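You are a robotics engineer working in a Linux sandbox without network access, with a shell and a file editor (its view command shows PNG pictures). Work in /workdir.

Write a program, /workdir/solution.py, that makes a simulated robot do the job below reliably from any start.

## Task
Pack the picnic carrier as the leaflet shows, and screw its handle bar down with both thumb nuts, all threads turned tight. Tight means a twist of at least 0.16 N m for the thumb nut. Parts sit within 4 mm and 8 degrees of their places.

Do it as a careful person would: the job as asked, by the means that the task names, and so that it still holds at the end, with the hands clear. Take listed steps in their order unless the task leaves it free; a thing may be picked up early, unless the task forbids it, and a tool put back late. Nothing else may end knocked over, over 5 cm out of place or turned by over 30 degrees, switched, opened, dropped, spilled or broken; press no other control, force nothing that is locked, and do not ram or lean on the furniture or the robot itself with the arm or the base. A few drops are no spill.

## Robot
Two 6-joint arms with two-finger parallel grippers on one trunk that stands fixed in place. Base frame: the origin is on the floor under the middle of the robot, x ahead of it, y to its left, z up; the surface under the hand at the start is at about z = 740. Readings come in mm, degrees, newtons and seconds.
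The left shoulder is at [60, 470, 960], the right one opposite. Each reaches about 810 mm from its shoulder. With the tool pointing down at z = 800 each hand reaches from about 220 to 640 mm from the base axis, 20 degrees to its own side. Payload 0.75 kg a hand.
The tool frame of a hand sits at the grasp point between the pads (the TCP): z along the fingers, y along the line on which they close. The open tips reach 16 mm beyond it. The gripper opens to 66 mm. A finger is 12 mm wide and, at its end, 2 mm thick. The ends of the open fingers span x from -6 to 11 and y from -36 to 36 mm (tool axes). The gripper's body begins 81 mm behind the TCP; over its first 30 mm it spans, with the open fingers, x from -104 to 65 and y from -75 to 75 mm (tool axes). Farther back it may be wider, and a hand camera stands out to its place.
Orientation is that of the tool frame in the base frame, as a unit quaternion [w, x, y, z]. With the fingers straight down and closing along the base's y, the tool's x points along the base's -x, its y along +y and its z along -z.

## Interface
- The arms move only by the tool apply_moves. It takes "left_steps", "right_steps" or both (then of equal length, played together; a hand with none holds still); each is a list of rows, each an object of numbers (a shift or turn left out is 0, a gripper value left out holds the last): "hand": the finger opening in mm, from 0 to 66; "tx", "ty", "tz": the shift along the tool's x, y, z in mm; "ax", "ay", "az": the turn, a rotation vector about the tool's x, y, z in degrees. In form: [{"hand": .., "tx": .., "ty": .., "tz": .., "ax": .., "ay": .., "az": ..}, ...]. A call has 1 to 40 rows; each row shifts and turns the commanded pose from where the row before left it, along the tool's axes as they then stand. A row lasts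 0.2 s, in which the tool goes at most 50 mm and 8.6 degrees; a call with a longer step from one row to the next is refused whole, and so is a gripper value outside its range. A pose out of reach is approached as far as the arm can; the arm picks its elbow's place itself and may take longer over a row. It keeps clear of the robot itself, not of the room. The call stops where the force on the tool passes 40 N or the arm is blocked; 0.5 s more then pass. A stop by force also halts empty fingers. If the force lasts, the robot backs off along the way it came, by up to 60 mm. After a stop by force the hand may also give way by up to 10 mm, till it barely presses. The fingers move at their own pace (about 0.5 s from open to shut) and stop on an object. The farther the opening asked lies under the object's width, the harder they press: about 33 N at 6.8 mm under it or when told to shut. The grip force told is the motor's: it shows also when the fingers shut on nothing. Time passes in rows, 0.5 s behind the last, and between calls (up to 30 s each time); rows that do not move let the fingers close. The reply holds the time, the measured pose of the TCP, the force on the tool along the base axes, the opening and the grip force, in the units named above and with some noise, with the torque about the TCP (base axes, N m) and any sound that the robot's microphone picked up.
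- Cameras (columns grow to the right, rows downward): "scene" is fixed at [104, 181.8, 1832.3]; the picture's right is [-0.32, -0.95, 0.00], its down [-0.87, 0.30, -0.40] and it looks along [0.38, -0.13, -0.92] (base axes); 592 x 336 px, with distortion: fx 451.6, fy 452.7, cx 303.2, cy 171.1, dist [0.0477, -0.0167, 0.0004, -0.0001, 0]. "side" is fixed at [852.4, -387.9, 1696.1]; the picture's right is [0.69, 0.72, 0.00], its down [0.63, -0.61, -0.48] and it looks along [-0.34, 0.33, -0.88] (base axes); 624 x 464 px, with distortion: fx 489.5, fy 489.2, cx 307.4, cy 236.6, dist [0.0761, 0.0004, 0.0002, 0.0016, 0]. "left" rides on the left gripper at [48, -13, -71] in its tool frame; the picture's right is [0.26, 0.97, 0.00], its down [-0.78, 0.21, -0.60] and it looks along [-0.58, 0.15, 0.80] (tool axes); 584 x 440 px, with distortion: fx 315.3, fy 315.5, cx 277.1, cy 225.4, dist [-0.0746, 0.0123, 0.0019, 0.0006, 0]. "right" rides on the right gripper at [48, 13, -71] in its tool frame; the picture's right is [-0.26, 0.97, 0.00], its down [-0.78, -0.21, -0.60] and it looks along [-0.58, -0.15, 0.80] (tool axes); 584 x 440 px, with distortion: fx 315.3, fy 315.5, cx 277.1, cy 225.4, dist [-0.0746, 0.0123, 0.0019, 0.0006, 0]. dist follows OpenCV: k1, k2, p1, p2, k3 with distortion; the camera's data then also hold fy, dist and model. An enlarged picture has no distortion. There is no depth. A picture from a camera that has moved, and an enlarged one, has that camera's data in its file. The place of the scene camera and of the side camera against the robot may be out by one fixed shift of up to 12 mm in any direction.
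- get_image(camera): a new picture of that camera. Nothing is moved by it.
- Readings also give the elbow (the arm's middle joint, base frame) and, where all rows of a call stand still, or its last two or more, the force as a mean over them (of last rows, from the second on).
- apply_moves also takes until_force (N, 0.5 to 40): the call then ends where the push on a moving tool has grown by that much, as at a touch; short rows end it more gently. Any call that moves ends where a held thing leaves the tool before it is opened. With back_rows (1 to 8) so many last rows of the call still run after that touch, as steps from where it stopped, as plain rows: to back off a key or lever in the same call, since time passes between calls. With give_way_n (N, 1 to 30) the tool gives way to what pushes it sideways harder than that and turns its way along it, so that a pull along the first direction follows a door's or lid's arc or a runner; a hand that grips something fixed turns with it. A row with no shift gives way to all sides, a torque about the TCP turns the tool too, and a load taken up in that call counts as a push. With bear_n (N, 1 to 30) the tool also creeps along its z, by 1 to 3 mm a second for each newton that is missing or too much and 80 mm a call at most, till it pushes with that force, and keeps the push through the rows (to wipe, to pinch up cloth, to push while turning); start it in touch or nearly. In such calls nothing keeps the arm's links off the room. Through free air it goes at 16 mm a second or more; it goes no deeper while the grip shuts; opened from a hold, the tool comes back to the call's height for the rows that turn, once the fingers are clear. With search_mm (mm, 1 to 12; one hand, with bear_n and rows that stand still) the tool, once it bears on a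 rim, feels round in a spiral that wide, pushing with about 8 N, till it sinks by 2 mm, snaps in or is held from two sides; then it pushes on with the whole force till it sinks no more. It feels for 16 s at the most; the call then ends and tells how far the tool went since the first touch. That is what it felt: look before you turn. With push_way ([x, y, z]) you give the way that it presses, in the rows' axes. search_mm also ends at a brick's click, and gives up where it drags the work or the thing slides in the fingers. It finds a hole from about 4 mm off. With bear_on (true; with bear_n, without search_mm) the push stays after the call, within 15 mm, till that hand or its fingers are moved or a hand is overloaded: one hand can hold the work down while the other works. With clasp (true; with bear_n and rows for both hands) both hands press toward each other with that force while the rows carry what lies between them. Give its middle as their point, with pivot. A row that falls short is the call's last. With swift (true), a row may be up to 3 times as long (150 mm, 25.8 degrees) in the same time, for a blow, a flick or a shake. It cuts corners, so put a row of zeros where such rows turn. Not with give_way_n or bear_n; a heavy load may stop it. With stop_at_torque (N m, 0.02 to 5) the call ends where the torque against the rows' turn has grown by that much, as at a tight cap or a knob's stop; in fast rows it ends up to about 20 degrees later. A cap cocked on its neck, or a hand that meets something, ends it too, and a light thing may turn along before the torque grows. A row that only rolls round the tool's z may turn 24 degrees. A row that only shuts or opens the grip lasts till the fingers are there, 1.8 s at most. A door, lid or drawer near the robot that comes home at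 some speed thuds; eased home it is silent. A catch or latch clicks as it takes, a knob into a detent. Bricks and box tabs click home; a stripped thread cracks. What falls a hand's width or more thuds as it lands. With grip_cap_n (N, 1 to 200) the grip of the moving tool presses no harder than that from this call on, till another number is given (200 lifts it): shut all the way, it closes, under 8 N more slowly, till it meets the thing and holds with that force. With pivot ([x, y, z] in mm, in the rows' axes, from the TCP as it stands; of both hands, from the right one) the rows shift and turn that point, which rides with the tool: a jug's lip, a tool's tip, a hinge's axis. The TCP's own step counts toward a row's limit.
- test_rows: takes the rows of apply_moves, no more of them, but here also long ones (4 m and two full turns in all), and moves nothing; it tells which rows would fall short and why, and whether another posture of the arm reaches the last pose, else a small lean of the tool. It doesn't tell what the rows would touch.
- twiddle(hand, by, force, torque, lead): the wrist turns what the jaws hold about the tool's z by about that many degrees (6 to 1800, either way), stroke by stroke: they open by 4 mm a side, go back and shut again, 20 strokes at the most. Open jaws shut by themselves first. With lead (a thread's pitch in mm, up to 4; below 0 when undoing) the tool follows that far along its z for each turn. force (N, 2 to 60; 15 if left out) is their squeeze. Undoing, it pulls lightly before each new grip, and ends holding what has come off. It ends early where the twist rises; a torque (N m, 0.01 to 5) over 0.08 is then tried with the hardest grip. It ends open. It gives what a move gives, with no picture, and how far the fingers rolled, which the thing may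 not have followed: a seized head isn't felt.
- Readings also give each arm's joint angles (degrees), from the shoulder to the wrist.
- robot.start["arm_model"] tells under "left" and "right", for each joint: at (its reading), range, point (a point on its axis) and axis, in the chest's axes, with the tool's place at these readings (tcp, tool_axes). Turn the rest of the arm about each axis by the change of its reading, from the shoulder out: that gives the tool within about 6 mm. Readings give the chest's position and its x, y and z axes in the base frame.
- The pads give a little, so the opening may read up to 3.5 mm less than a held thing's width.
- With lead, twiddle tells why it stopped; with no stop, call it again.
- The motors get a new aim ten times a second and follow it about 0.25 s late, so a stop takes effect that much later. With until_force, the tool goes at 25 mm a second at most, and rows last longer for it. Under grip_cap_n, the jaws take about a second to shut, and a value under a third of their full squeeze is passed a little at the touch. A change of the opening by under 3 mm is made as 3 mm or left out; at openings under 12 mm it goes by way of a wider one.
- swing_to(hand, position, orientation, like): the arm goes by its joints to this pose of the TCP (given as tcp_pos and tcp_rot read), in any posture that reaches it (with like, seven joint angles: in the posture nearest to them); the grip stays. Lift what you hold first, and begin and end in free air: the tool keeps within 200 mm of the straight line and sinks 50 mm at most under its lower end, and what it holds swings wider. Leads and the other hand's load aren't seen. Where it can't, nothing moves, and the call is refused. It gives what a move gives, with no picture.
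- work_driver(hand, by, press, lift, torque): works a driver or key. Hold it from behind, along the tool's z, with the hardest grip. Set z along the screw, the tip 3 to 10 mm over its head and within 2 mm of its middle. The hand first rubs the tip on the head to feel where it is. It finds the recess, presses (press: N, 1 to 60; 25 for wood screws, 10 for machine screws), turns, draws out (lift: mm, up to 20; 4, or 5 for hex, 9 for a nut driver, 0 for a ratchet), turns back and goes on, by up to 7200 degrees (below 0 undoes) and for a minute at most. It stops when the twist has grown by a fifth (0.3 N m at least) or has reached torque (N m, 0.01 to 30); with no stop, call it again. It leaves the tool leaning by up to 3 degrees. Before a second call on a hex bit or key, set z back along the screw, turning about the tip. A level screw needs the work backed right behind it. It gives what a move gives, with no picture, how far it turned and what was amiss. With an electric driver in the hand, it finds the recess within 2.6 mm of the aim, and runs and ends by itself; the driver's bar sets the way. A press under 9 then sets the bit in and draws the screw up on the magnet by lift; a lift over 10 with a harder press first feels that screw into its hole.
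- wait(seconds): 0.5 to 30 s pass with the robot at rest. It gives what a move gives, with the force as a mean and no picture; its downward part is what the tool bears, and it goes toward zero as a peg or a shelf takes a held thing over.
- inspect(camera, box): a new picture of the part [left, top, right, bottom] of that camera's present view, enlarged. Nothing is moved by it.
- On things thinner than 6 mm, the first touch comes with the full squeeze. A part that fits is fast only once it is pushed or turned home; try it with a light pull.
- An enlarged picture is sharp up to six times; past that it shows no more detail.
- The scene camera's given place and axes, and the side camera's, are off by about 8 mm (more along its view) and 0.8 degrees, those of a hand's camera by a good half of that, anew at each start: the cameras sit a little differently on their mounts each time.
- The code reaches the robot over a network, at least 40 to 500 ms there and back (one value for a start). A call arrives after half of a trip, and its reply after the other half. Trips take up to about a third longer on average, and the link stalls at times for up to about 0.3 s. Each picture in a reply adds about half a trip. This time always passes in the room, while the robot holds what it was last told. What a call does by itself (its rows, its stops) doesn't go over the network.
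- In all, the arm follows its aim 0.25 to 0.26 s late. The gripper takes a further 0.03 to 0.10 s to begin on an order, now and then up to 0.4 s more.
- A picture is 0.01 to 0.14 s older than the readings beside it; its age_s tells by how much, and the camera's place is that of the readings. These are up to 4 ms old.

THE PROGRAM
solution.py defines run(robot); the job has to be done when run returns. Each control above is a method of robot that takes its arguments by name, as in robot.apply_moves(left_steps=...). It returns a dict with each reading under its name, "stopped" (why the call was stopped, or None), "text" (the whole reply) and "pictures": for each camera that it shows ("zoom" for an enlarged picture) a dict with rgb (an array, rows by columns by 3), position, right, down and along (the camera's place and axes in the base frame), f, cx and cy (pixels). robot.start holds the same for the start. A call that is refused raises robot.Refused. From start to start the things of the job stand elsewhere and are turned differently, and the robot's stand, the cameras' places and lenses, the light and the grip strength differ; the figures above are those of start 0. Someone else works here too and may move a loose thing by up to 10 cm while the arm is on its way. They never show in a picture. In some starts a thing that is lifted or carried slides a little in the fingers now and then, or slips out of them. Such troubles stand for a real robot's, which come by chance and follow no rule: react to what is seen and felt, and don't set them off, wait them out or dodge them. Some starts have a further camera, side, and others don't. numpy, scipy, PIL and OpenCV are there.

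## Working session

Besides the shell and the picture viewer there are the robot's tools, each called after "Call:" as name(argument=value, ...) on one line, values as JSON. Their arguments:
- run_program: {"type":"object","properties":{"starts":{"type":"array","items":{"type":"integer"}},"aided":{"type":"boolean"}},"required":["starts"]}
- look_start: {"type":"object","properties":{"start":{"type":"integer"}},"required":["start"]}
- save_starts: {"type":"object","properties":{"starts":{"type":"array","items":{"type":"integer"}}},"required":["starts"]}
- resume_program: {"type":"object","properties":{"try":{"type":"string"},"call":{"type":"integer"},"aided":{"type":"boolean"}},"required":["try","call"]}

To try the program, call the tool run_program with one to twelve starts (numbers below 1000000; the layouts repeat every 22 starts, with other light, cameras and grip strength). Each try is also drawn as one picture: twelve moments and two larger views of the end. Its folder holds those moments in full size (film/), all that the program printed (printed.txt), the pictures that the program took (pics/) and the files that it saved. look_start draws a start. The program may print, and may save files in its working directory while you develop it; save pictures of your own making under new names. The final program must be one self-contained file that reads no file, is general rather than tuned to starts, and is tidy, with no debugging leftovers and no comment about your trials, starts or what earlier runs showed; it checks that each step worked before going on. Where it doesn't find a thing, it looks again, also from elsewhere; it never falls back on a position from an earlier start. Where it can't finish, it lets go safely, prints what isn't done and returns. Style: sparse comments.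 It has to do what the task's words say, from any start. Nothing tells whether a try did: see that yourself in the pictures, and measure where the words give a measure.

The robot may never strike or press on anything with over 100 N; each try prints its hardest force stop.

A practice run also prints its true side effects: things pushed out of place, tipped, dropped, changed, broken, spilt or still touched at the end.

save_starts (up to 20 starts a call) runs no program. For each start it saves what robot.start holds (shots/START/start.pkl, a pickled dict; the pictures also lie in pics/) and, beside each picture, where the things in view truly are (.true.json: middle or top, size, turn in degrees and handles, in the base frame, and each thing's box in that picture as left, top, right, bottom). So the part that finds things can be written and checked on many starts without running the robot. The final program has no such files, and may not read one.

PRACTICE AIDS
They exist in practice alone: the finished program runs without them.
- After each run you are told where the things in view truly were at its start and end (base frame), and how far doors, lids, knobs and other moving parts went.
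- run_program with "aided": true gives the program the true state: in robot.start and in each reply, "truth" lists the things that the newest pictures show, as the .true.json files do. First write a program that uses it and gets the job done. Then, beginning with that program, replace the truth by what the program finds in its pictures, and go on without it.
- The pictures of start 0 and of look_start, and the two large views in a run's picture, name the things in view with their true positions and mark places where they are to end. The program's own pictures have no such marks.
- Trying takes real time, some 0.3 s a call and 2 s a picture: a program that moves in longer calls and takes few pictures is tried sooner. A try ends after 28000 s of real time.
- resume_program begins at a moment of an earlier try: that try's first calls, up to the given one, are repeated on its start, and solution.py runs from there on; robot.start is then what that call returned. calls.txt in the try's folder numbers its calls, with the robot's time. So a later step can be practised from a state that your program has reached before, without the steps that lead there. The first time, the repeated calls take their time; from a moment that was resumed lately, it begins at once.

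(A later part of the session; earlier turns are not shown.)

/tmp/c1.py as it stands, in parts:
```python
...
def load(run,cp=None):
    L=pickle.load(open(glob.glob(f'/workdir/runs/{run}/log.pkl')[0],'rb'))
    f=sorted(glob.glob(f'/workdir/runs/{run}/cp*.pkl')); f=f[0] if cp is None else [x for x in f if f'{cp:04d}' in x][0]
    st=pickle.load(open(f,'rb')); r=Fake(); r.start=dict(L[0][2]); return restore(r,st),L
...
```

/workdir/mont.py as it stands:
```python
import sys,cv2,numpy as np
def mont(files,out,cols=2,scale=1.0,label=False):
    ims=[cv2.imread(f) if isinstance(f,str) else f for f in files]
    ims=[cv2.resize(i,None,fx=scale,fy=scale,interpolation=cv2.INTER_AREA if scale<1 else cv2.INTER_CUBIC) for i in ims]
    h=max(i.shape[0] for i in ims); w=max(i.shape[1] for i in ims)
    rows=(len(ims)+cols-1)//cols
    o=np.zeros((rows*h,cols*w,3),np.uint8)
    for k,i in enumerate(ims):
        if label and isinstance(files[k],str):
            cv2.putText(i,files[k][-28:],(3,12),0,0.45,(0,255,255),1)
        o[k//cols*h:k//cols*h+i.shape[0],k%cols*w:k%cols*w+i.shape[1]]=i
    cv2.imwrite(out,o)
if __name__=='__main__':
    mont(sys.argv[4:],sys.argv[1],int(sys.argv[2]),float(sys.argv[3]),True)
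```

Call:
run_program(starts=[155,156,157,158,159,160,161,162,163,164,165,166], aided=true)

```text
start 155: the program ran to its end; ended at 1621 s after 932 calls; force stops 0; side effects: none; picture: runs/060_start155/film.png
truly, at the start (base frame, mm): carrier frame middle [431.0, 146.0, 836.0], turned 66.0 degrees; green tier middle [593.0, 617.0, 763.0], turned 42.0 degrees; white tier middle [335.0, 600.0, 763.0], turned -166.0 degrees; pink tier middle [599.0, 419.0, 763.0], turned -171.0 degrees; cross divider middle [330.0, -94.0, 755.0], turned 73.0 degrees; tier lid middle [431.0, 409.0, 754.0], turned -129.0 degrees; sake flask middle [624.0, 310.0, 798.0], turned 82.0 degrees; sake cup middle [595.0, 47.0, 754.0], turned -57.0 degrees; sake flask middle [503.0, -111.0, 798.0], turned 5.0 degrees; sake cup middle [607.0, 130.0, 754.0], turned -119.0 degrees; spice shaker middle [393.0, -350.0, 780.0], turned 159.0 degrees; handle bar middle [550.0, -233.0, 765.0], turned -4.0 degrees; thumb nut middle [517.0, -373.0, 748.0], turned -61.0 degrees; thumb nut middle [364.0, -216.0, 748.0], turned -22.0 degrees
truly, at the end (base frame, mm): carrier frame middle [335.0, 2.0, 836.0], turned 89.0 degrees; green tier middle [335.0, -46.0, 778.0], turned -91.0 degrees; white tier middle [335.0, -45.0, 820.0], turned -91.0 degrees; pink tier middle [335.0, -45.0, 862.0], turned 89.0 degrees; cross divider middle [335.0, -47.0, 778.0], turned -1.0 degrees; tier lid middle [335.0, -45.0, 895.0], turned -91.0 degrees; sake flask middle [369.0, 49.0, 812.0], turned 173.0 degrees; sake cup middle [369.0, 50.0, 864.0], turned 90.0 degrees; sake flask middle [304.0, 50.0, 812.0], turned 63.0 degrees; sake cup middle [304.0, 49.0, 864.0], turned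 -164.0 degrees; spice shaker middle [336.0, 92.0, 794.0], turned -151.0 degrees; handle bar middle [336.0, 1.0, 938.0], turned 90.0 degrees; thumb nut middle [337.0, 121.0, 931.0], turned 53.0 degrees; thumb nut middle [334.0, -117.0, 931.0], turned 153.0 degrees
Starting the step over: the nut slipped from the hand.
FINISHED real 1443
RSS 343 calls 933 time 1620.5
END []

start 156: the program ran to its end; ended at 1276 s after 637 calls; force stops 0; side effects: none; picture: runs/060_start156/film.png
truly, at the start (base frame, mm): carrier frame middle [558.0, -47.0, 836.0], turned -75.0 degrees; green tier middle [567.0, 411.0, 763.0], turned -151.0 degrees; white tier middle [347.0, 415.0, 763.0], turned -121.0 degrees; pink tier middle [578.0, 245.0, 763.0], turned -117.0 degrees; cross divider middle [339.0, -54.0, 755.0], turned 126.0 degrees; tier lid middle [340.0, 123.0, 754.0], turned 149.0 degrees; sake flask middle [362.0, -381.0, 798.0], turned -117.0 degrees; sake cup middle [554.0, -357.0, 754.0], turned -96.0 degrees; sake flask middle [556.0, -270.0, 798.0], turned 98.0 degrees; sake cup middle [739.0, -293.0, 754.0], turned -169.0 degrees; spice shaker middle [291.0, -349.0, 780.0], turned 46.0 degrees; handle bar middle [440.0, -533.0, 765.0], turned -152.0 degrees; thumb nut middle [359.0, -216.0, 748.0], turned 91.0 degrees; thumb nut middle [410.0, -166.0, 748.0], turned -168.0 degrees
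truly, at the end (base frame, mm): carrier frame middle [390.0, -106.0, 836.0], turned -30.0 degrees; green tier middle [350.0, -83.0, 778.0], turned 60.0 degrees; white tier middle [350.0, -83.0, 820.0], turned 60.0 degrees; pink tier middle [350.0, -83.0, 862.0], turned 150.0 degrees; tier lid middle [358.0, 139.0, 754.0], turned -79.0 degrees; sake flask middle [362.0, -381.0, 798.0], turned -117.0 degrees; sake cup middle [554.0, -357.0, 754.0], turned -96.0 degrees; sake flask middle [556.0, -270.0, 798.0], turned 98.0 degrees; sake cup middle [456.0, -324.0, 754.0], turned -64.0 degrees; spice shaker middle [291.0, -349.0, 780.0], turned 46.0 degrees; handle bar middle [440.0, -533.0, 765.0], turned -152.0 degrees; thumb nut middle [574.0, -564.0, 748.0], turned -14.0 degrees; thumb nut middle [453.0, -415.0, 748.0], turned 147.0 degrees
Starting the step over: the lid slipped from the hand.
Starting the step over: the lid is not in the fingers.
Starting the step over: the lid is not in the fingers.
Starting the step over: the lid is not in the fingers.
Starting the step over: the lid is not in the fingers.
Starting the step over: the lid is not in the fingers.
Starting the step over: the lid is not as it was.
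Starting the step over: the lid is not in the fingers.
Starting the step over: the lid is not in the fingers.
Starting the step over: the lid is not in the fingers.
Starting the step over: the lid is not in the fingers.
Starting the step over: the lid is not in the fingers.
Trouble('the lid is not in the fingers')
RSS 336 calls 638 time 1276.2
END ['lid', 'shaker', 'flask', 'flask', 'cup', 'cup', 'bar', 'nut', 'nut']

start 157: the program ran to its end; ended at 1466 s after 806 calls; force stops 0; side effects: none; picture: runs/060_start157/film.png
truly, at the start (base frame, mm): carrier frame middle [499.0, 38.0, 836.0], turned 146.0 degrees; green tier middle [624.0, 478.0, 763.0], turned -38.0 degrees; white tier middle [428.0, 435.0, 763.0], turned -133.0 degrees; pink tier middle [557.0, 278.0, 763.0], turned -95.0 degrees; cross divider middle [550.0, -265.0, 755.0], turned 99.0 degrees; tier lid middle [372.0, 271.0, 754.0], turned -172.0 degrees; sake flask middle [322.0, -171.0, 798.0], turned 1.0 degrees; sake cup middle [372.0, -297.0, 754.0], turned 139.0 degrees; sake flask middle [388.0, -205.0, 798.0], turned 78.0 degrees; sake cup middle [455.0, -372.0, 754.0], turned -2.0 degrees; spice shaker middle [604.0, -400.0, 780.0], turned 96.0 degrees; handle bar middle [700.0, -340.0, 765.0], turned 70.0 degrees; thumb nut middle [637.0, -131.0, 748.0], turned -117.0 degrees; thumb nut middle [518.0, -130.0, 748.0], turned 90.0 degrees
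truly, at the end (base frame, mm): carrier frame middle [396.0, 18.0, 836.0], turned -105.0 degrees; green tier middle [408.0, 64.0, 778.0], turned -15.0 degrees; white tier middle [409.0, 63.0, 820.0], turned 165.0 degrees; pink tier middle [409.0, 63.0, 862.0], turned 165.0 degrees; cross divider middle [407.0, 64.0, 778.0], turned 165.0 degrees; tier lid middle [408.0, 63.0, 895.0], turned 165.0 degrees; sake flask middle [351.0, -19.0, 812.0], turned -42.0 degrees; sake cup middle [351.0, -20.0, 864.0], turned 65.0 degrees; sake flask middle [416.0, -35.0, 812.0], turned 17.0 degrees; sake cup middle [416.0, -35.0, 864.0], turned -32.0 degrees; spice shaker middle [372.0, -70.0, 794.0], turned -7.0 degrees; handle bar middle [395.0, 17.0, 938.0], turned 75.0 degrees; thumb nut middle [427.0, 133.0, 931.0], turned 19.0 degrees; thumb nut middle [365.0, -97.0, 931.0], turned -69.0 degrees
FINISHED real 1215
RSS 342 calls 807 time 1466.2
END []

start 158: the program ran to its end; ended at 1478 s after 900 calls; force stops 0; side effects: none; picture: runs/060_start158/film.png
truly, at the start (base frame, mm): carrier frame middle [394.0, -10.0, 836.0], turned 178.0 degrees; green tier middle [578.0, 336.0, 763.0], turned 119.0 degrees; white tier middle [361.0, 351.0, 763.0], turned 35.0 degrees; pink tier middle [531.0, 172.0, 763.0], turned 93.0 degrees; cross divider middle [314.0, -342.0, 755.0], turned 9.0 degrees; tier lid middle [331.0, 170.0, 754.0], turned 143.0 degrees; sake flask middle [561.0, -200.0, 798.0], turned -141.0 degrees; sake cup middle [588.0, -22.0, 754.0], turned 172.0 degrees; sake flask middle [325.0, -183.0, 798.0], turned 71.0 degrees; sake cup middle [440.0, -249.0, 754.0], turned -87.0 degrees; spice shaker middle [407.0, -350.0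, 780.0], turned 17.0 degrees; handle bar middle [496.0, -519.0, 765.0], turned -52.0 degrees; thumb nut middle [419.0, -157.0, 748.0], turned -6.0 degrees; thumb nut middle [242.0, -136.0, 748.0], turned -60.0 degrees
truly, at the end (base frame, mm): carrier frame middle [357.0, -52.0, 836.0], turned 147.0 degrees; green tier middle [396.0, -78.0, 778.0], turned 57.0 degrees; white tier middle [396.0, -78.0, 820.0], turned -123.0 degrees; pink tier middle [396.0, -77.0, 862.0], turned 57.0 degrees; cross divider middle [396.0, -78.0, 778.0], turned 147.0 degrees; tier lid middle [395.0, -76.0, 895.0], turned -123.0 degrees; sake flask middle [334.0, 1.0, 812.0], turned 37.0 degrees; sake cup middle [335.0, 3.0, 864.0], turned 17.0 degrees; sake flask middle [298.0, -54.0, 812.0], turned 83.0 degrees; sake cup middle [299.0, -55.0, 864.0], turned 106.0 degrees; spice shaker middle [280.0, -3.0, 794.0], turned 147.0 degrees; handle bar middle [358.0, -52.0, 938.0], turned 147.0 degrees; thumb nut middle [257.0, 12.0, 931.0], turned -1.0 degrees; thumb nut middle [457.0, -116.0, 931.0], turned 125.0 degrees
Starting the step over: the cup stands elsewhere.
FINISHED real 1340
RSS 333 calls 901 time 1478.3
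END []

start 159: the program ran to its end; ended at 1659 s after 907 calls; force stops 0; side effects: none; picture: runs/060_start159/film.png
truly, at the start (base frame, mm): carrier frame middle [463.0, 0.0, 836.0], turned 104.0 degrees; green tier middle [680.0, 508.0, 763.0], turned -36.0 degrees; white tier middle [358.0, 448.0, 763.0], turned 28.0 degrees; pink tier middle [664.0, 265.0, 763.0], turned -120.0 degrees; cross divider middle [308.0, -252.0, 755.0], turned -3.0 degrees; tier lid middle [351.0, 265.0, 754.0], turned 148.0 degrees; sake flask middle [480.0, -191.0, 798.0], turned -116.0 degrees; sake cup middle [637.0, -122.0, 754.0], turned -180.0 degrees; sake flask middle [529.0, -286.0, 798.0], turned 6.0 degrees; sake cup middle [291.0, -39.0, 754.0], turned 113.0 degrees; spice shaker middle [397.0, -193.0, 780.0], turned 43.0 degrees; handle bar middle [550.0, -394.0, 765.0], turned 7.0 degrees; thumb nut middle [421.0, -319.0, 748.0], turned 103.0 degrees; thumb nut middle [594.0, -188.0, 748.0], turned 105.0 degrees
truly, at the end (base frame, mm): carrier frame middle [358.0, 2.0, 836.0], turned -75.0 degrees; green tier middle [346.0, 47.0, 778.0], turned 15.0 degrees; white tier middle [346.0, 47.0, 820.0], turned 15.0 degrees; pink tier middle [346.0, 47.0, 862.0], turned -75.0 degrees; cross divider middle [347.0, 48.0, 778.0], turned -165.0 degrees; tier lid middle [346.0, 47.0, 895.0], turned 105.0 degrees; sake flask middle [338.0, -52.0, 812.0], turned -146.0 degrees; sake cup middle [402.0, -35.0, 864.0], turned 81.0 degrees; sake flask middle [402.0, -35.0, 812.0], turned -175.0 degrees; sake cup middle [339.0, -51.0, 864.0], turned -107.0 degrees; spice shaker middle [381.0, -86.0, 794.0], turned -63.0 degrees; handle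 bar middle [358.0, 1.0, 938.0], turned 105.0 degrees; thumb nut middle [327.0, 117.0, 931.0], turned 141.0 degrees; thumb nut middle [388.0, -113.0, 931.0], turned 24.0 degrees
FINISHED real 1349
RSS 342 calls 908 time 1658.7
END []

start 160: the program ran to its end; ended at 1511 s after 924 calls; force stops 0; side effects: none; picture: runs/060_start160/film.png
truly, at the start (base frame, mm): carrier frame middle [478.0, 117.0, 836.0], turned -5.0 degrees; green tier middle [529.0, 479.0, 763.0], turned -43.0 degrees; white tier middle [354.0, 501.0, 763.0], turned 160.0 degrees; pink tier middle [518.0, 304.0, 763.0], turned 172.0 degrees; cross divider middle [321.0, -155.0, 755.0], turned 12.0 degrees; tier lid middle [325.0, 284.0, 754.0], turned -178.0 degrees; sake flask middle [323.0, -274.0, 798.0], turned 48.0 degrees; sake cup middle [419.0, -14.0, 754.0], turned -155.0 degrees; sake flask middle [554.0, -142.0, 798.0], turned 115.0 degrees; sake cup middle [674.0, -248.0, 754.0], turned 140.0 degrees; spice shaker middle [429.0, -129.0, 780.0], turned -116.0 degrees; handle bar middle [413.0, -363.0, 765.0], turned 178.0 degrees; thumb nut middle [500.0, -14.0, 748.0], turned 145.0 degrees; thumb nut middle [603.0, -51.0, 748.0], turned 161.0 degrees
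truly, at the end (base frame, mm): carrier frame middle [386.0, 14.0, 836.0], turned -54.0 degrees; green tier middle [360.0, 52.0, 778.0], turned -54.0 degrees; white tier middle [359.0, 52.0, 820.0], turned 126.0 degrees; pink tier middle [360.0, 52.0, 862.0], turned 126.0 degrees; cross divider middle [360.0, 50.0, 778.0], turned -145.0 degrees; tier lid middle [360.0, 51.0, 895.0], turned -144.0 degrees; sake flask middle [387.0, -43.0, 812.0], turned 38.0 degrees; sake cup middle [387.0, -41.0, 864.0], turned -146.0 degrees; sake flask middle [441.0, -5.0, 812.0], turned -60.0 degrees; sake cup middle [441.0, -4.0, 864.0], turned -93.0 degrees; spice shaker middle [439.0, -60.0, 794.0], turned -155.0 degrees; handle bar middle [386.0, 12.0, 938.0], turned 126.0 degrees; thumb nut middle [455.0, -83.0, 931.0], turned 173.0 degrees; thumb nut middle [317.0, 110.0, 931.0], turned -9.0 degrees
Starting the step over: the carrier is not where it was.
FINISHED real 1262
RSS 343 calls 925 time 1510.6
END []

start 161: the program ran to its end; ended at 1725 s after 842 calls; force stops 0; side effects: none; picture: runs/060_start161/film.png
truly, at the start (base frame, mm): carrier frame middle [516.0, 6.0, 836.0], turned -25.0 degrees; green tier middle [638.0, 462.0, 763.0], turned -98.0 degrees; white tier middle [463.0, 460.0, 763.0], turned -122.0 degrees; pink tier middle [630.0, 238.0, 763.0], turned -61.0 degrees; cross divider middle [412.0, -224.0, 755.0], turned -87.0 degrees; tier lid middle [393.0, 217.0, 754.0], turned -151.0 degrees; sake flask middle [322.0, -213.0, 798.0], turned 2.0 degrees; sake cup middle [563.0, -153.0, 754.0], turned 97.0 degrees; sake flask middle [631.0, -284.0, 798.0], turned 50.0 degrees; sake cup middle [479.0, -333.0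, 754.0], turned -173.0 degrees; spice shaker middle [678.0, -142.0, 780.0], turned -116.0 degrees; handle bar middle [579.0, -480.0, 765.0], turned 150.0 degrees; thumb nut middle [508.0, -263.0, 748.0], turned -126.0 degrees; thumb nut middle [334.0, -66.0, 748.0], turned -108.0 degrees
truly, at the end (base frame, mm): carrier frame middle [354.0, 20.0, 836.0], turned -90.0 degrees; green tier middle [354.0, 66.0, 778.0], turned 0.0 degrees; white tier middle [354.0, 67.0, 820.0], turned -90.0 degrees; pink tier middle [354.0, 67.0, 862.0], turned 0.0 degrees; cross divider middle [355.0, 65.0, 778.0], turned 180.0 degrees; tier lid middle [354.0, 67.0, 895.0], turned 0.0 degrees; sake flask middle [321.0, -27.0, 812.0], turned 31.0 degrees; sake cup middle [387.0, -27.0, 864.0], turned -172.0 degrees; sake flask middle [387.0, -28.0, 812.0], turned -41.0 degrees; sake cup middle [320.0, -27.0, 864.0], turned -98.0 degrees; spice shaker middle [353.0, -71.0, 794.0], turned -101.0 degrees; handle bar middle [354.0, 19.0, 938.0], turned -90.0 degrees; thumb nut middle [74.0, -197.0, 54.0], turned 144.0 degrees; thumb nut middle [354.0, 139.0, 931.0], turned 54.0 degrees
Starting the step over: the fingers miss the nut.
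Starting the step over: the fingers miss the nut.
Starting the step over: the fingers miss the nut.
Starting the step over: the fingers miss the nut.
Starting the step over: the fingers miss the nut.
Starting the step over: the fingers miss the nut.
Starting the step over: the fingers miss the nut.
Starting the step over: the fingers miss the nut.
Starting the step over: the fingers miss the nut.
Starting the step over: the fingers miss the nut.
Starting the step over: the fingers miss the nut.
Starting the step over: the fingers miss the nut.
Trouble('the fingers miss the nut')
RSS 341 calls 843 time 1724.9
END ['nut']

start 162: the program ran to its end; ended at 1908 s after 905 calls; force stops 0; side effects: none; picture: runs/060_start162/film.png
truly, at the start (base frame, mm): carrier frame middle [446.0, 41.0, 836.0], turned 89.0 degrees; green tier middle [667.0, 529.0, 763.0], turned -108.0 degrees; white tier middle [450.0, 500.0, 763.0], turned -103.0 degrees; pink tier middle [579.0, 289.0, 763.0], turned 146.0 degrees; cross divider middle [323.0, -161.0, 755.0], turned 80.0 degrees; tier lid middle [362.0, 341.0, 754.0], turned -76.0 degrees; sake flask middle [725.0, -229.0, 798.0], turned -57.0 degrees; sake cup middle [325.0, 169.0, 754.0], turned 38.0 degrees; sake flask middle [594.0, -213.0, 798.0], turned -74.0 degrees; sake cup middle [474.0, -181.0, 754.0], turned -41.0 degrees; spice shaker middle [560.0, -116.0, 780.0], turned 132.0 degrees; handle bar middle [473.0, -379.0, 765.0], turned 70.0 degrees; thumb nut middle [584.0, -34.0, 748.0], turned 72.0 degrees; thumb nut middle [308.0, -57.0, 748.0], turned 35.0 degrees
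truly, at the end (base frame, mm): carrier frame middle [339.0, -37.0, 836.0], turned 90.0 degrees; green tier middle [339.0, -85.0, 778.0], turned 180.0 degrees; white tier middle [338.0, -84.0, 820.0], turned 90.0 degrees; pink tier middle [339.0, -84.0, 862.0], turned 90.0 degrees; cross divider middle [339.0, -85.0, 778.0], turned 0.0 degrees; tier lid middle [339.0, -84.0, 895.0], turned -180.0 degrees; sake flask middle [305.0, 10.0, 812.0], turned 0.0 degrees; sake cup middle [306.0, 11.0, 864.0], turned -40.0 degrees; sake flask middle [371.0, 9.0, 812.0], turned -29.0 degrees; sake cup middle [371.0, 9.0, 864.0], turned -10.0 degrees; spice shaker middle [339.0, 54.0, 794.0], turned 175.0 degrees; handle bar middle [339.0, -37.0, 938.0], turned 90.0 degrees; thumb nut middle [339.0, -156.0, 931.0], turned 38.0 degrees; thumb nut middle [339.0, 82.0, 931.0], turned -4.0 degrees
Starting the step over: the cup is no longer under the hand.
Starting the step over: the cup stands elsewhere.
FINISHED real 1381
RSS 346 calls 906 time 1908.2
END []

start 163: the program ran to its end; ended at 2180 s after 1123 calls; force stops 0; side effects: none; picture: runs/060_start163/film.png
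truly, at the start (base frame, mm): carrier frame middle [468.0, 184.0, 836.0], turned -178.0 degrees; green tier middle [661.0, 520.0, 763.0], turned 0.0 degrees; white tier middle [418.0, 502.0, 763.0], turned -137.0 degrees; pink tier middle [612.0, 355.0, 763.0], turned 9.0 degrees; cross divider middle [440.0, -86.0, 755.0], turned -128.0 degrees; tier lid middle [427.0, 333.0, 754.0], turned -87.0 degrees; sake flask middle [353.0, 31.0, 798.0], turned -128.0 degrees; sake cup middle [583.0, -11.0, 754.0], turned 52.0 degrees; sake flask middle [566.0, -168.0, 798.0], turned -95.0 degrees; sake cup middle [384.0, -291.0, 754.0], turned -80.0 degrees; spice shaker middle [487.0, 41.0, 780.0], turned 90.0 degrees; handle bar middle [576.0, -303.0, 765.0], turned -158.0 degrees; thumb nut middle [636.0, 92.0, 748.0], turned 79.0 degrees; thumb nut middle [629.0, -138.0, 748.0], turned -77.0 degrees
truly, at the end (base frame, mm): carrier frame middle [386.0, -19.0, 836.0], turned -88.0 degrees; green tier middle [384.0, 28.0, 778.0], turned 2.0 degrees; white tier middle [384.0, 29.0, 820.0], turned -178.0 degrees; pink tier middle [385.0, 28.0, 862.0], turned 2.0 degrees; cross divider middle [385.0, 28.0, 778.0], turned -88.0 degrees; tier lid middle [384.0, 28.0, 895.0], turned 2.0 degrees; sake flask middle [420.0, -64.0, 812.0], turned -49.0 degrees; sake cup middle [354.0, -68.0, 864.0], turned -87.0 degrees; sake flask middle [354.0, -67.0, 812.0], turned -73.0 degrees; sake cup middle [418.0, -65.0, 864.0], turned 12.0 degrees; spice shaker middle [388.0, -110.0, 794.0], turned -29.0 degrees; handle bar middle [385.0, -19.0, 938.0], turned -88.0 degrees; thumb nut middle [381.0, 100.0, 931.0], turned -49.0 degrees; thumb nut middle [390.0, -137.0, 931.0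], turned 77.0 degrees
Starting the step over: the flask slipped from the hand.
Starting the step over: the nut slipped from the hand.
Starting the step over: the green tier is no longer under the hand.
Starting the step over: the green tier stands elsewhere.
Starting the step over: the flask slipped from the hand.
FINISHED real 1784
RSS 351 calls 1124 time 2180.3
END []

start 164: the program ran to its end; ended at 1400 s after 838 calls; force stops 0; side effects: none; picture: runs/060_start164/film.png
truly, at the start (base frame, mm): carrier frame middle [431.0, 75.0, 836.0], turned 151.0 degrees; green tier middle [642.0, 473.0, 763.0], turned 104.0 degrees; white tier middle [390.0, 535.0, 763.0], turned -99.0 degrees; pink tier middle [614.0, 319.0, 763.0], turned -72.0 degrees; cross divider middle [516.0, -206.0, 755.0], turned 3.0 degrees; tier lid middle [383.0, 288.0, 754.0], turned -115.0 degrees; sake flask middle [427.0, -415.0, 798.0], turned 8.0 degrees; sake cup middle [397.0, -105.0, 754.0], turned 99.0 degrees; sake flask middle [292.0, -283.0, 798.0], turned -172.0 degrees; sake cup middle [637.0, 160.0, 754.0], turned -125.0 degrees; spice shaker middle [618.0, -106.0, 780.0], turned -149.0 degrees; handle bar middle [477.0, -350.0, 765.0], turned 0.0 degrees; thumb nut middle [616.0, -241.0, 748.0], turned 143.0 degrees; thumb nut middle [321.0, -213.0, 748.0], turned 111.0 degrees
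truly, at the end (base frame, mm): carrier frame middle [336.0, -23.0, 836.0], turned -91.0 degrees; green tier middle [336.0, 24.0, 778.0], turned 179.0 degrees; white tier middle [337.0, 24.0, 820.0], turned 179.0 degrees; pink tier middle [337.0, 24.0, 862.0], turned -90.0 degrees; cross divider middle [338.0, 24.0, 778.0], turned -91.0 degrees; tier lid middle [337.0, 24.0, 895.0], turned 179.0 degrees; sake flask middle [303.0, -69.0, 812.0], turned 143.0 degrees; sake cup middle [369.0, -71.0, 864.0], turned 178.0 degrees; sake flask middle [369.0, -71.0, 812.0], turned -53.0 degrees; sake cup middle [302.0, -71.0, 864.0], turned -170.0 degrees; spice shaker middle [334.0, -115.0, 794.0], turned 105.0 degrees; handle bar middle [336.0, -22.0, 938.0], turned 89.0 degrees; thumb nut middle [334.0, -142.0, 931.0], turned -5.0 degrees; thumb nut middle [338.0, 96.0, 931.0], turned 14.0 degrees
FINISHED real 1188
RSS 337 calls 839 time 1399.5
END []

start 165: the program ran to its end; ended at 1700 s after 882 calls; force stops 0; side effects: none; picture: runs/060_start165/film.png
truly, at the start (base frame, mm): carrier frame middle [478.0, 9.0, 836.0], turned -92.0 degrees; green tier middle [635.0, 430.0, 763.0], turned 167.0 degrees; white tier middle [463.0, 518.0, 763.0], turned -1.0 degrees; pink tier middle [567.0, 269.0, 763.0], turned -97.0 degrees; cross divider middle [329.0, -73.0, 755.0], turned -10.0 degrees; tier lid middle [363.0, 319.0, 754.0], turned 144.0 degrees; sake flask middle [542.0, -252.0, 798.0], turned -93.0 degrees; sake cup middle [363.0, 106.0, 754.0], turned 4.0 degrees; sake flask middle [650.0, -250.0, 798.0], turned -67.0 degrees; sake cup middle [698.0, -428.0, 754.0], turned -118.0 degrees; spice shaker middle [614.0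, -122.0, 780.0], turned 71.0 degrees; handle bar middle [443.0, -356.0, 765.0], turned -22.0 degrees; thumb nut middle [368.0, -171.0, 748.0], turned 162.0 degrees; thumb nut middle [301.0, -234.0, 748.0], turned -177.0 degrees; leaflet middle [764.0, 110.0, 873.0], turned -89.0 degrees
truly, at the end (base frame, mm): carrier frame middle [342.0, 21.0, 836.0], turned -90.0 degrees; green tier middle [342.0, 67.0, 778.0], turned -90.0 degrees; white tier middle [342.0, 67.0, 820.0], turned -90.0 degrees; pink tier middle [343.0, 66.0, 862.0], turned -90.0 degrees; cross divider middle [342.0, 67.0, 778.0], turned 0.0 degrees; tier lid middle [343.0, 67.0, 895.0], turned 90.0 degrees; sake flask middle [376.0, -26.0, 812.0], turned 73.0 degrees; sake cup middle [310.0, -26.0, 864.0], turned -28.0 degrees; sake flask middle [310.0, -27.0, 812.0], turned 83.0 degrees; sake cup middle [375.0, -26.0, 864.0], turned -13.0 degrees; spice shaker middle [343.0, -71.0, 794.0], turned -28.0 degrees; handle bar middle [342.0, 20.0, 938.0], turned 91.0 degrees; thumb nut middle [342.0, 140.0, 931.0], turned 139.0 degrees; thumb nut middle [343.0, -98.0, 931.0], turned -5.0 degrees
FINISHED real 1299
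RSS 352 calls 883 time 1699.4
END []

start 166: the program ran to its end; ended at 1574 s after 909 calls; force stops 0; side effects: none; picture: runs/060_start166/film.png
truly, at the start (base frame, mm): carrier frame middle [428.0, 207.0, 836.0], turned 2.0 degrees; green tier middle [587.0, 584.0, 763.0], turned 6.0 degrees; white tier middle [374.0, 567.0, 763.0], turned -79.0 degrees; pink tier middle [586.0, 403.0, 763.0], turned -73.0 degrees; cross divider middle [416.0, -99.0, 755.0], turned -106.0 degrees; tier lid middle [388.0, 386.0, 754.0], turned 3.0 degrees; sake flask middle [576.0, -115.0, 798.0], turned -127.0 degrees; sake cup middle [414.0, 15.0, 754.0], turned 151.0 degrees; sake flask middle [296.0, -156.0, 798.0], turned -44.0 degrees; sake cup middle [578.0, -11.0, 754.0], turned 0.0 degrees; spice shaker middle [464.0, 77.0, 780.0], turned -78.0 degrees; handle bar middle [497.0, -313.0, 765.0], turned -175.0 degrees; thumb nut middle [380.0, -241.0, 748.0], turned 6.0 degrees; thumb nut middle [458.0, -219.0, 748.0], turned 77.0 degrees; leaflet middle [809.0, 166.0, 873.0], turned -89.0 degrees
truly, at the end (base frame, mm): carrier frame middle [345.0, 55.0, 836.0], turned -91.0 degrees; green tier middle [346.0, 101.0, 778.0], turned -1.0 degrees; white tier middle [346.0, 101.0, 820.0], turned 179.0 degrees; pink tier middle [345.0, 101.0, 862.0], turned 179.0 degrees; cross divider middle [346.0, 102.0, 778.0], turned -91.0 degrees; tier lid middle [345.0, 101.0, 895.0], turned -91.0 degrees; sake flask middle [377.0, 7.0, 812.0], turned -127.0 degrees; sake cup middle [377.0, 7.0, 864.0], turned 76.0 degrees; sake flask middle [310.0, 9.0, 812.0], turned -134.0 degrees; sake cup middle [310.0, 8.0, 864.0], turned 0.0 degrees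; spice shaker middle [343.0, -36.0, 794.0], turned -35.0 degrees; handle bar middle [345.0, 56.0, 938.0], turned -92.0 degrees; thumb nut middle [342.0, -64.0, 931.0], turned 5.0 degrees; thumb nut middle [347.0, 174.0, 931.0], turned -108.0 degrees
FINISHED real 1290
RSS 361 calls 910 time 1574.2
END []
```

```bash
cd /workdir; grep -n "===== .* lid" runs/060_start156/trace.txt | head -2; awk '/===== .* lid/{f=1} f' runs/060_start156/trace.txt | cut -c1-200 | head -50; ls runs/060_start156/o*.jpg | tail -62 | head -24 | xargs -n1 basename | tr '\n' ' '
```

```text
196:===== 375 lid real 656
===== 375 lid real 656
375 fetch lid 3.69 0 [354.8  -77.89]
379   carrier 0.73 335 [ 0.16  0.18  0.46  0.05 -0.07  0.11]
382 spot lid 0.46 0.83 [ 0.29 -1.21  0.28  0.02 -0.01  0.16] 0.99
385   near lid 0.83 0.82 237 [ 0.1  -0.17  1.02  0.13 -0.11 -0.06]
389 took lid left tilt 20.00 gap 22.40 [0.37 0.27 0.17 0.13 0.   0.12] q [ -60.   47.   86.   26.   49. -110.]
390 STOP left stopped in row 13 (left hand): the held thing left the tool; the commanded pose is now the measured one
390 AGAIN the lid slipped from the hand
402 register 0.75 1096 [-0.48  0.31 -0.65 -0.06  0.09 -0.1 ]
402 search lid None None None
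402   leads [(0.22, [417.0, -142.0, 887.0], 32)]
415   study lid 0.10 [ 445.2  -118.3   745.43] 21.70
415   study lid 0.10 [ 445.2  -118.3   745.43] 21.70
415   study lid 0.10 [ 445.2  -118.3   745.43] 21.70
415 searched
426 register 0.71 971 [-5.71 -7.01  4.19 -0.18 -0.15 -0.53]
426 search lid None None None
426   leads []
426 searched
429 search lid None None None
429   leads []
429 searched
432 search lid None None None
432   leads []
432 searched
436 search lid None None None
436   leads [(0.23, [432.0, -145.0, 886.0], 18)]
450   study lid 0.17 [ 448.84 -151.54  743.41] 7.51
450   study lid 0.17 [ 448.84 -151.54  743.41] 7.51
450   study lid 0.17 [ 448.84 -151.54  743.41] 7.51
450 searched
453 search lid None None None
453   leads []
453 searched
457 search lid None None None
457   leads [(0.2, [465.0, -106.0, 766.0], 19)]
470   study lid 0.07 [ 465.72 -112.32  769.94] 31.19
470   study lid 0.07 [ 465.72 -112.32  769.94] 31.19
470   study lid 0.07 [ 465.72 -112.32  769.94] 31.19
470 searched
473 search lid None None None
473   leads []
473 searched
477 search lid 0.31 [344.99 146.58 740.  ] 0.00
477   leads [(0.31, [345.0, 147.0, 740.0], 0), (0.34, [348.0, 97.0, 742.0], 23)]
489   study lid 0.29 [340.07 146.72 753.51] 0.19
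489   study lid 0.29 [340.07 146.72 753.51] 0.19
489   study lid 0.29 [340.07 146.72 753.51] 0.19
489 searched
489 put right lid 0.19 0.09 0 0.00
o0354_7held.jpg o0354_8carrier.jpg o0361_0result.jpg o0361_9carrier.jpg o0375_1reg.jpg o0375_2reg.jpg o0375_3reg.jpg o0375_4exam.jpg o0375_5exam.jpg o0375_6exam.jpg o0379_7carrier.jpg o0382_8spot.jpg o0385_9near.jpg o0402_0reg.jpg o0415_1study.jpg o0415_2study.jpg o0415_3study.jpg o0415_4search.jpg o0426_5reg.jpg o0426_6search.jpg o0429_7search.jpg o0432_8search.jpg o0450_0study.jpg o0450_1study.jpg 
```

```bash
cd /workdir && awk '/===== .* nut/{c++} c>=2' runs/060_start161/trace.txt | cut -c1-200 | head -48; ls runs/060_start161/o*.jpg | tail -45 | head -26| xargs -n1 basename | tr '\n' ' '
```

```text
===== 687 nut real 1166
687 fetch nut 0.41 0 [ 354.84 -101.87]
691 spot nut 0.32 0.44 [-0.92 -0.54  0.   -0.    0.    0.  ] 1.00
695   near nut 0.44 0.38 126 [ 0.12 -0.04  0.09 -0.    0.01 -0.  ]
700 took nut right tilt 0.00 gap 26.00 [ 0.46 -0.05 -1.   -0.08  0.07 -0.03] q [24. 55. 72.  3. 52. 27.]
703   held 0.41 144 [-0.43 -0.05 -1.96 -0.12 -0.05 -0.  ] gap 26.00
703   carrier 0.36 609 [-2.39  0.09  1.21 -0.    0.08 -0.28]
706   held 0.39 142 [-0.42 -0.02 -1.96 -0.16 -0.07 -0.  ] gap 26.00
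706   carrier 0.35 597 [-0.28  0.2   0.17 -0.02  0.03 -0.01]
712   aligned [ 0.27  0.29 10.67]
714   held 0.30 150 [-1.17  0.08 -2.33 -0.14  0.09 -0.  ] gap 26.00
714   carrier hidden 0.37 71 [-0.47  0.1  -0.98  0.02 -0.05 -0.27]
714   turned [2.05 1.87 7.13] 0.12
719   carrier hidden 0.43 86 [-0.59  0.06 -0.77  0.01 -0.13 -0.38]
719 RESULT nut 0.33 0.34 [  2.75   2.88   9.11   0.54   0.25 161.35]
===== 719 tighten real 1213
723   carrier 0.31 510 [ 0.02 -0.09 -0.51  0.02  0.   -0.04]
723   nut 0.31 [ 0.59 -0.71 -0.03]
725   before [ 0.18  0.17 -0.37]
726   soft 26.50
727   grip [-0.27 -0.15 -0.83] 25.50 up 9.11
729   stroke 0.13 25.20 145.12
732   carrier 0.30 456 [-0.5   0.54  0.   -0.11  0.04 -0.32]
732   nut 0.05 [-0.05 -0.57 -0.  ]
736   before [0.35 0.45 0.6 ]
737   soft 17.40
738   grip [-7.01  6.58  4.07] 15.60 up 8.30
738 AGAIN the fingers miss the nut
===== 739 tighten real 1235
742   carrier 0.34 499 [ 0.03  0.18 -0.5  -0.02  0.03 -0.06]
742   nut 0.12 [-0.84  0.9   0.04]
746   before [-0.44 -0.27 -0.99]
747   soft 15.60
748   grip [-8.34  7.09 -1.77] 15.30 up 8.30
748 AGAIN the fingers miss the nut
===== 749 tighten real 1243
752   carrier 0.33 489 [-0.04 -0.01  0.03  0.05 -0.04  0.03]
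752   nut 0.12 [-1.05  0.94  0.07]
755   before [ 0.19 -0.62  0.75]
756   soft 15.90
757   grip [-7.79  6.95 -1.28] 15.30 up 8.30
757 AGAIN the fingers miss the nut
===== 758 tighten real 1250
761   carrier 0.32 492 [-0.12 -0.08  0.03 -0.01  0.02  0.02]
761   nut 0.09 [-0.43  0.84  0.04]
764   before [ 0.37 -0.66  0.18]
765   soft 17.40
766   grip [-8.58  3.7   3.2 ] 15.10 up 8.30
o0563_0bar.jpg o0563_8reg.jpg o0563_9bar2.jpg o0571_1held.jpg o0571_2carrier.jpg o0576_3carrier.jpg o0576_4result.jpg o0580_5spot.jpg o0584_6near.jpg o0592_7held.jpg o0592_8carrier.jpg o0595_9held.jpg o0599_0held.jpg o0599_1carrier.jpg o0604_2carrier.jpg o0604_3result.jpg o0608_4carrier.jpg o0617_5carrier.jpg o0626_6carrier.jpg o0634_7carrier.jpg o0645_8carrier.jpg o0655_9carrier.jpg o0664_0carrier.jpg o0674_1carrier.jpg o0691_2spot.jpg o0695_3near.jpg 
```

```bash
cd /workdir && R=runs/060_start161; python3 mont.py /tmp/m.png 4 0.75 $R/o0703_*carrier.jpg $R/o0706_*carrier.jpg $R/o0714_*held.jpg $R/o0719_*result.jpg $R/o0723_*carrier.jpg $R/o0732_*carrier.jpg $R/o0742_*carrier.jpg $R/o0674_*carrier.jpg; python3 - <<'E'
import pickle,numpy as np
L=pickle.load(open('/workdir/runs/060_start161/log.pkl','rb'))
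for n in range(700,745):
    name,k,r=L[n]
    tr=r.get('truth',[])
    f=[t for t in tr if t['name']=='carrier frame']; nuts=[t for t in tr if t['name']=='thumb nut' and t['centre'][1]<0]
    print(n,name,r.get('right_tcp_pos'),r.get('right_finger_gap'),f and (f[0]['centre'],f[0]['yaw']),[(t['centre'],t['yaw']) for t in nuts],r.get('stopped') or '', r.get('sound',''))
E
```

```text
700 apply_moves [508.6, -262.1, 758.8] 26.0 ([354.0, 20.0, 836.0], -90.0) [([509.0, -263.0, 748.0], -126.0)]  
701 apply_moves [352.1, -96.3, 991.3] 26.0 ([354.0, 20.0, 836.0], -90.0) [([356.0, -98.0, 979.0], 57.0)]  
702 swing_to [351.9, -96.1, 991.4] 26.0 ([354.0, 20.0, 836.0], -90.0) [([356.0, -98.0, 979.0], 57.0)]  
703 get_image None None ([354.0, 20.0, 836.0], -90.0) [([355.0, -98.0, 979.0], 57.0)]  
704 apply_moves [350.5, -96.0, 978.7] 26.0 ([354.0, 20.0, 836.0], -90.0) [([354.0, -98.0, 967.0], 58.0)]  
705 swing_to [350.3, -96.1, 978.6] 26.0 ([354.0, 20.0, 836.0], -90.0) [([354.0, -98.0, 967.0], 58.0)]  
706 get_image None None ([354.0, 20.0, 836.0], -90.0) [([354.0, -98.0, 967.0], 58.0)]  
707 apply_moves [351.5, -96.3, 954.5] 26.0 ([354.0, 20.0, 836.0], -90.0) [([355.0, -99.0, 943.0], 58.0)]  
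708 apply_moves [350.1, -96.2, 952.8] 26.0 ([354.0, 20.0, 836.0], -90.0) [([353.0, -99.0, 941.0], 57.0)]  
709 apply_moves [349.8, -96.3, 952.9] 26.0 ([354.0, 20.0, 836.0], -90.0) [([353.0, -99.0, 941.0], 58.0)]  
710 apply_moves [349.2, -97.5, 953.1] 26.0 ([354.0, 20.0, 836.0], -90.0) [([353.0, -100.0, 941.0], 58.0)]  
711 apply_moves [350.6, -97.1, 953.3] 26.0 ([354.0, 20.0, 836.0], -90.0) [([354.0, -99.0, 942.0], 57.0)]  
712 apply_moves [351.1, -96.5, 953.7] 26.0 ([354.0, 20.0, 836.0], -90.0) [([355.0, -99.0, 942.0], 57.0)]  
713 apply_moves [352.8, -97.9, 949.7] 26.0 ([354.0, 20.0, 836.0], -90.0) [([356.0, -100.0, 940.0], 139.0)]  
714 get_image None None ([354.0, 20.0, 836.0], -90.0) [([356.0, -100.0, 940.0], 139.0)]  
715 apply_moves [352.2, -98.2, 950.2] 26.0 ([354.0, 20.0, 836.0], -90.0) [([356.0, -100.0, 940.0], 139.0)]  
716 apply_moves [352.3, -97.5, 950.6] 36.1 ([354.0, 20.0, 836.0], -90.0) [([357.0, -102.0, 939.0], 139.0)]  
717 apply_moves [352.6, -98.7, 1011.7] 36.1 ([354.0, 20.0, 836.0], -90.0) [([357.0, -102.0, 939.0], 139.0)]  
718 apply_moves [352.4, -98.6, 1012.5] 66.0 ([354.0, 20.0, 836.0], -90.0) [([357.0, -102.0, 939.0], 139.0)]  
719 get_image None None ([354.0, 20.0, 836.0], -90.0) [([357.0, -102.0, 939.0], 139.0)]  
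720 apply_moves [352.4, -95.9, 989.5] 43.7 ([354.0, 20.0, 836.0], -90.0) [([357.0, -102.0, 939.0], 139.0)]  
721 apply_moves [351.6, -94.9, 977.0] 43.7 ([354.0, 20.0, 836.0], -90.0) [([357.0, -102.0, 939.0], 139.0)]  
722 swing_to [350.7, -95.0, 976.9] 43.7 ([354.0, 20.0, 836.0], -90.0) [([357.0, -102.0, 939.0], 139.0)]  
723 get_image None None ([354.0, 20.0, 836.0], -90.0) [([357.0, -102.0, 939.0], 139.0)]  
724 apply_moves [351.7, -96.6, 956.8] 43.7 ([354.0, 20.0, 836.0], -90.0) [([357.0, -102.0, 939.0], 139.0)]  
725 apply_moves [351.1, -97.1, 953.2] 43.7 ([354.0, 20.0, 836.0], -90.0) [([357.0, -102.0, 939.0], 139.0)]  
726 apply_moves [350.8, -97.3, 952.7] 26.5 ([354.0, 20.0, 836.0], -90.0) [([361.0, -97.0, 936.0], 128.0)]  
727 apply_moves [350.6, -97.4, 952.7] 25.5 ([354.0, 20.0, 836.0], -90.0) [([362.0, -97.0, 936.0], 131.0)]  
728 apply_moves [350.7, -97.3, 952.7] 25.5 ([354.0, 20.0, 836.0], -90.0) [([362.0, -97.0, 936.0], 131.0)]  
729 apply_moves [347.2, -95.3, 952.4] 25.2 ([354.0, 20.0, 836.0], -90.0) [([351.0, -89.0, 936.0], -158.0)]  
730 apply_moves [346.2, -96.2, 958.2] 44.2 ([354.0, 20.0, 836.0], -90.0) [([351.0, -90.0, 936.0], -155.0)]  
731 apply_moves [346.6, -94.6, 961.1] 44.2 ([354.0, 20.0, 836.0], -90.0) [([351.0, -90.0, 936.0], -155.0)]  
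732 get_image None None ([354.0, 20.0, 836.0], -90.0) [([351.0, -90.0, 936.0], -155.0)]  
733 apply_moves [349.1, -96.7, 954.4] 44.2 ([354.0, 20.0, 836.0], -90.0) [([351.0, -90.0, 936.0], -155.0)]  
734 apply_moves [348.6, -97.6, 951.8] 44.2 ([354.0, 20.0, 836.0], -90.0) [([351.0, -86.0, 936.0], -168.0)]  
735 apply_moves [351.2, -94.7, 952.9] 44.2 ([354.0, 20.0, 836.0], -90.0) [([351.0, -86.0, 936.0], -168.0)]  
736 apply_moves [350.2, -95.9, 953.6] 44.2 ([354.0, 20.0, 836.0], -90.0) [([351.0, -86.0, 936.0], -168.0)]  
737 apply_moves [343.3, -90.8, 957.0] 17.4 ([354.0, 20.0, 836.0], -90.0) [([350.0, -90.0, 937.0], -145.0)]  
738 apply_moves [342.8, -89.8, 957.3] 15.6 ([354.0, 20.0, 836.0], -90.0) [([350.0, -90.0, 936.0], -153.0)]  
739 swing_to [341.7, -89.7, 957.4] 15.3 ([354.0, 20.0, 836.0], -90.0) [([349.0, -90.0, 937.0], -155.0)]  
740 apply_moves [349.3, -96.5, 977.7] 44.2 ([354.0, 20.0, 836.0], -90.0) [([349.0, -88.0, 936.0], -160.0)]  
741 swing_to [349.6, -96.3, 977.7] 44.2 ([354.0, 20.0, 836.0], -90.0) [([349.0, -88.0, 936.0], -160.0)]  
742 get_image None None ([354.0, 20.0, 836.0], -90.0) [([349.0, -88.0, 936.0], -160.0)]  
743 apply_moves [349.9, -97.6, 953.3] 44.2 ([354.0, 20.0, 836.0], -90.0) [([349.0, -88.0, 936.0], -160.0)]  
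744 apply_moves [349.4, -96.9, 951.6] 44.2 ([354.0, 20.0, 836.0], -90.0) [([349.0, -88.0, 936.0], -160.0)]  
```

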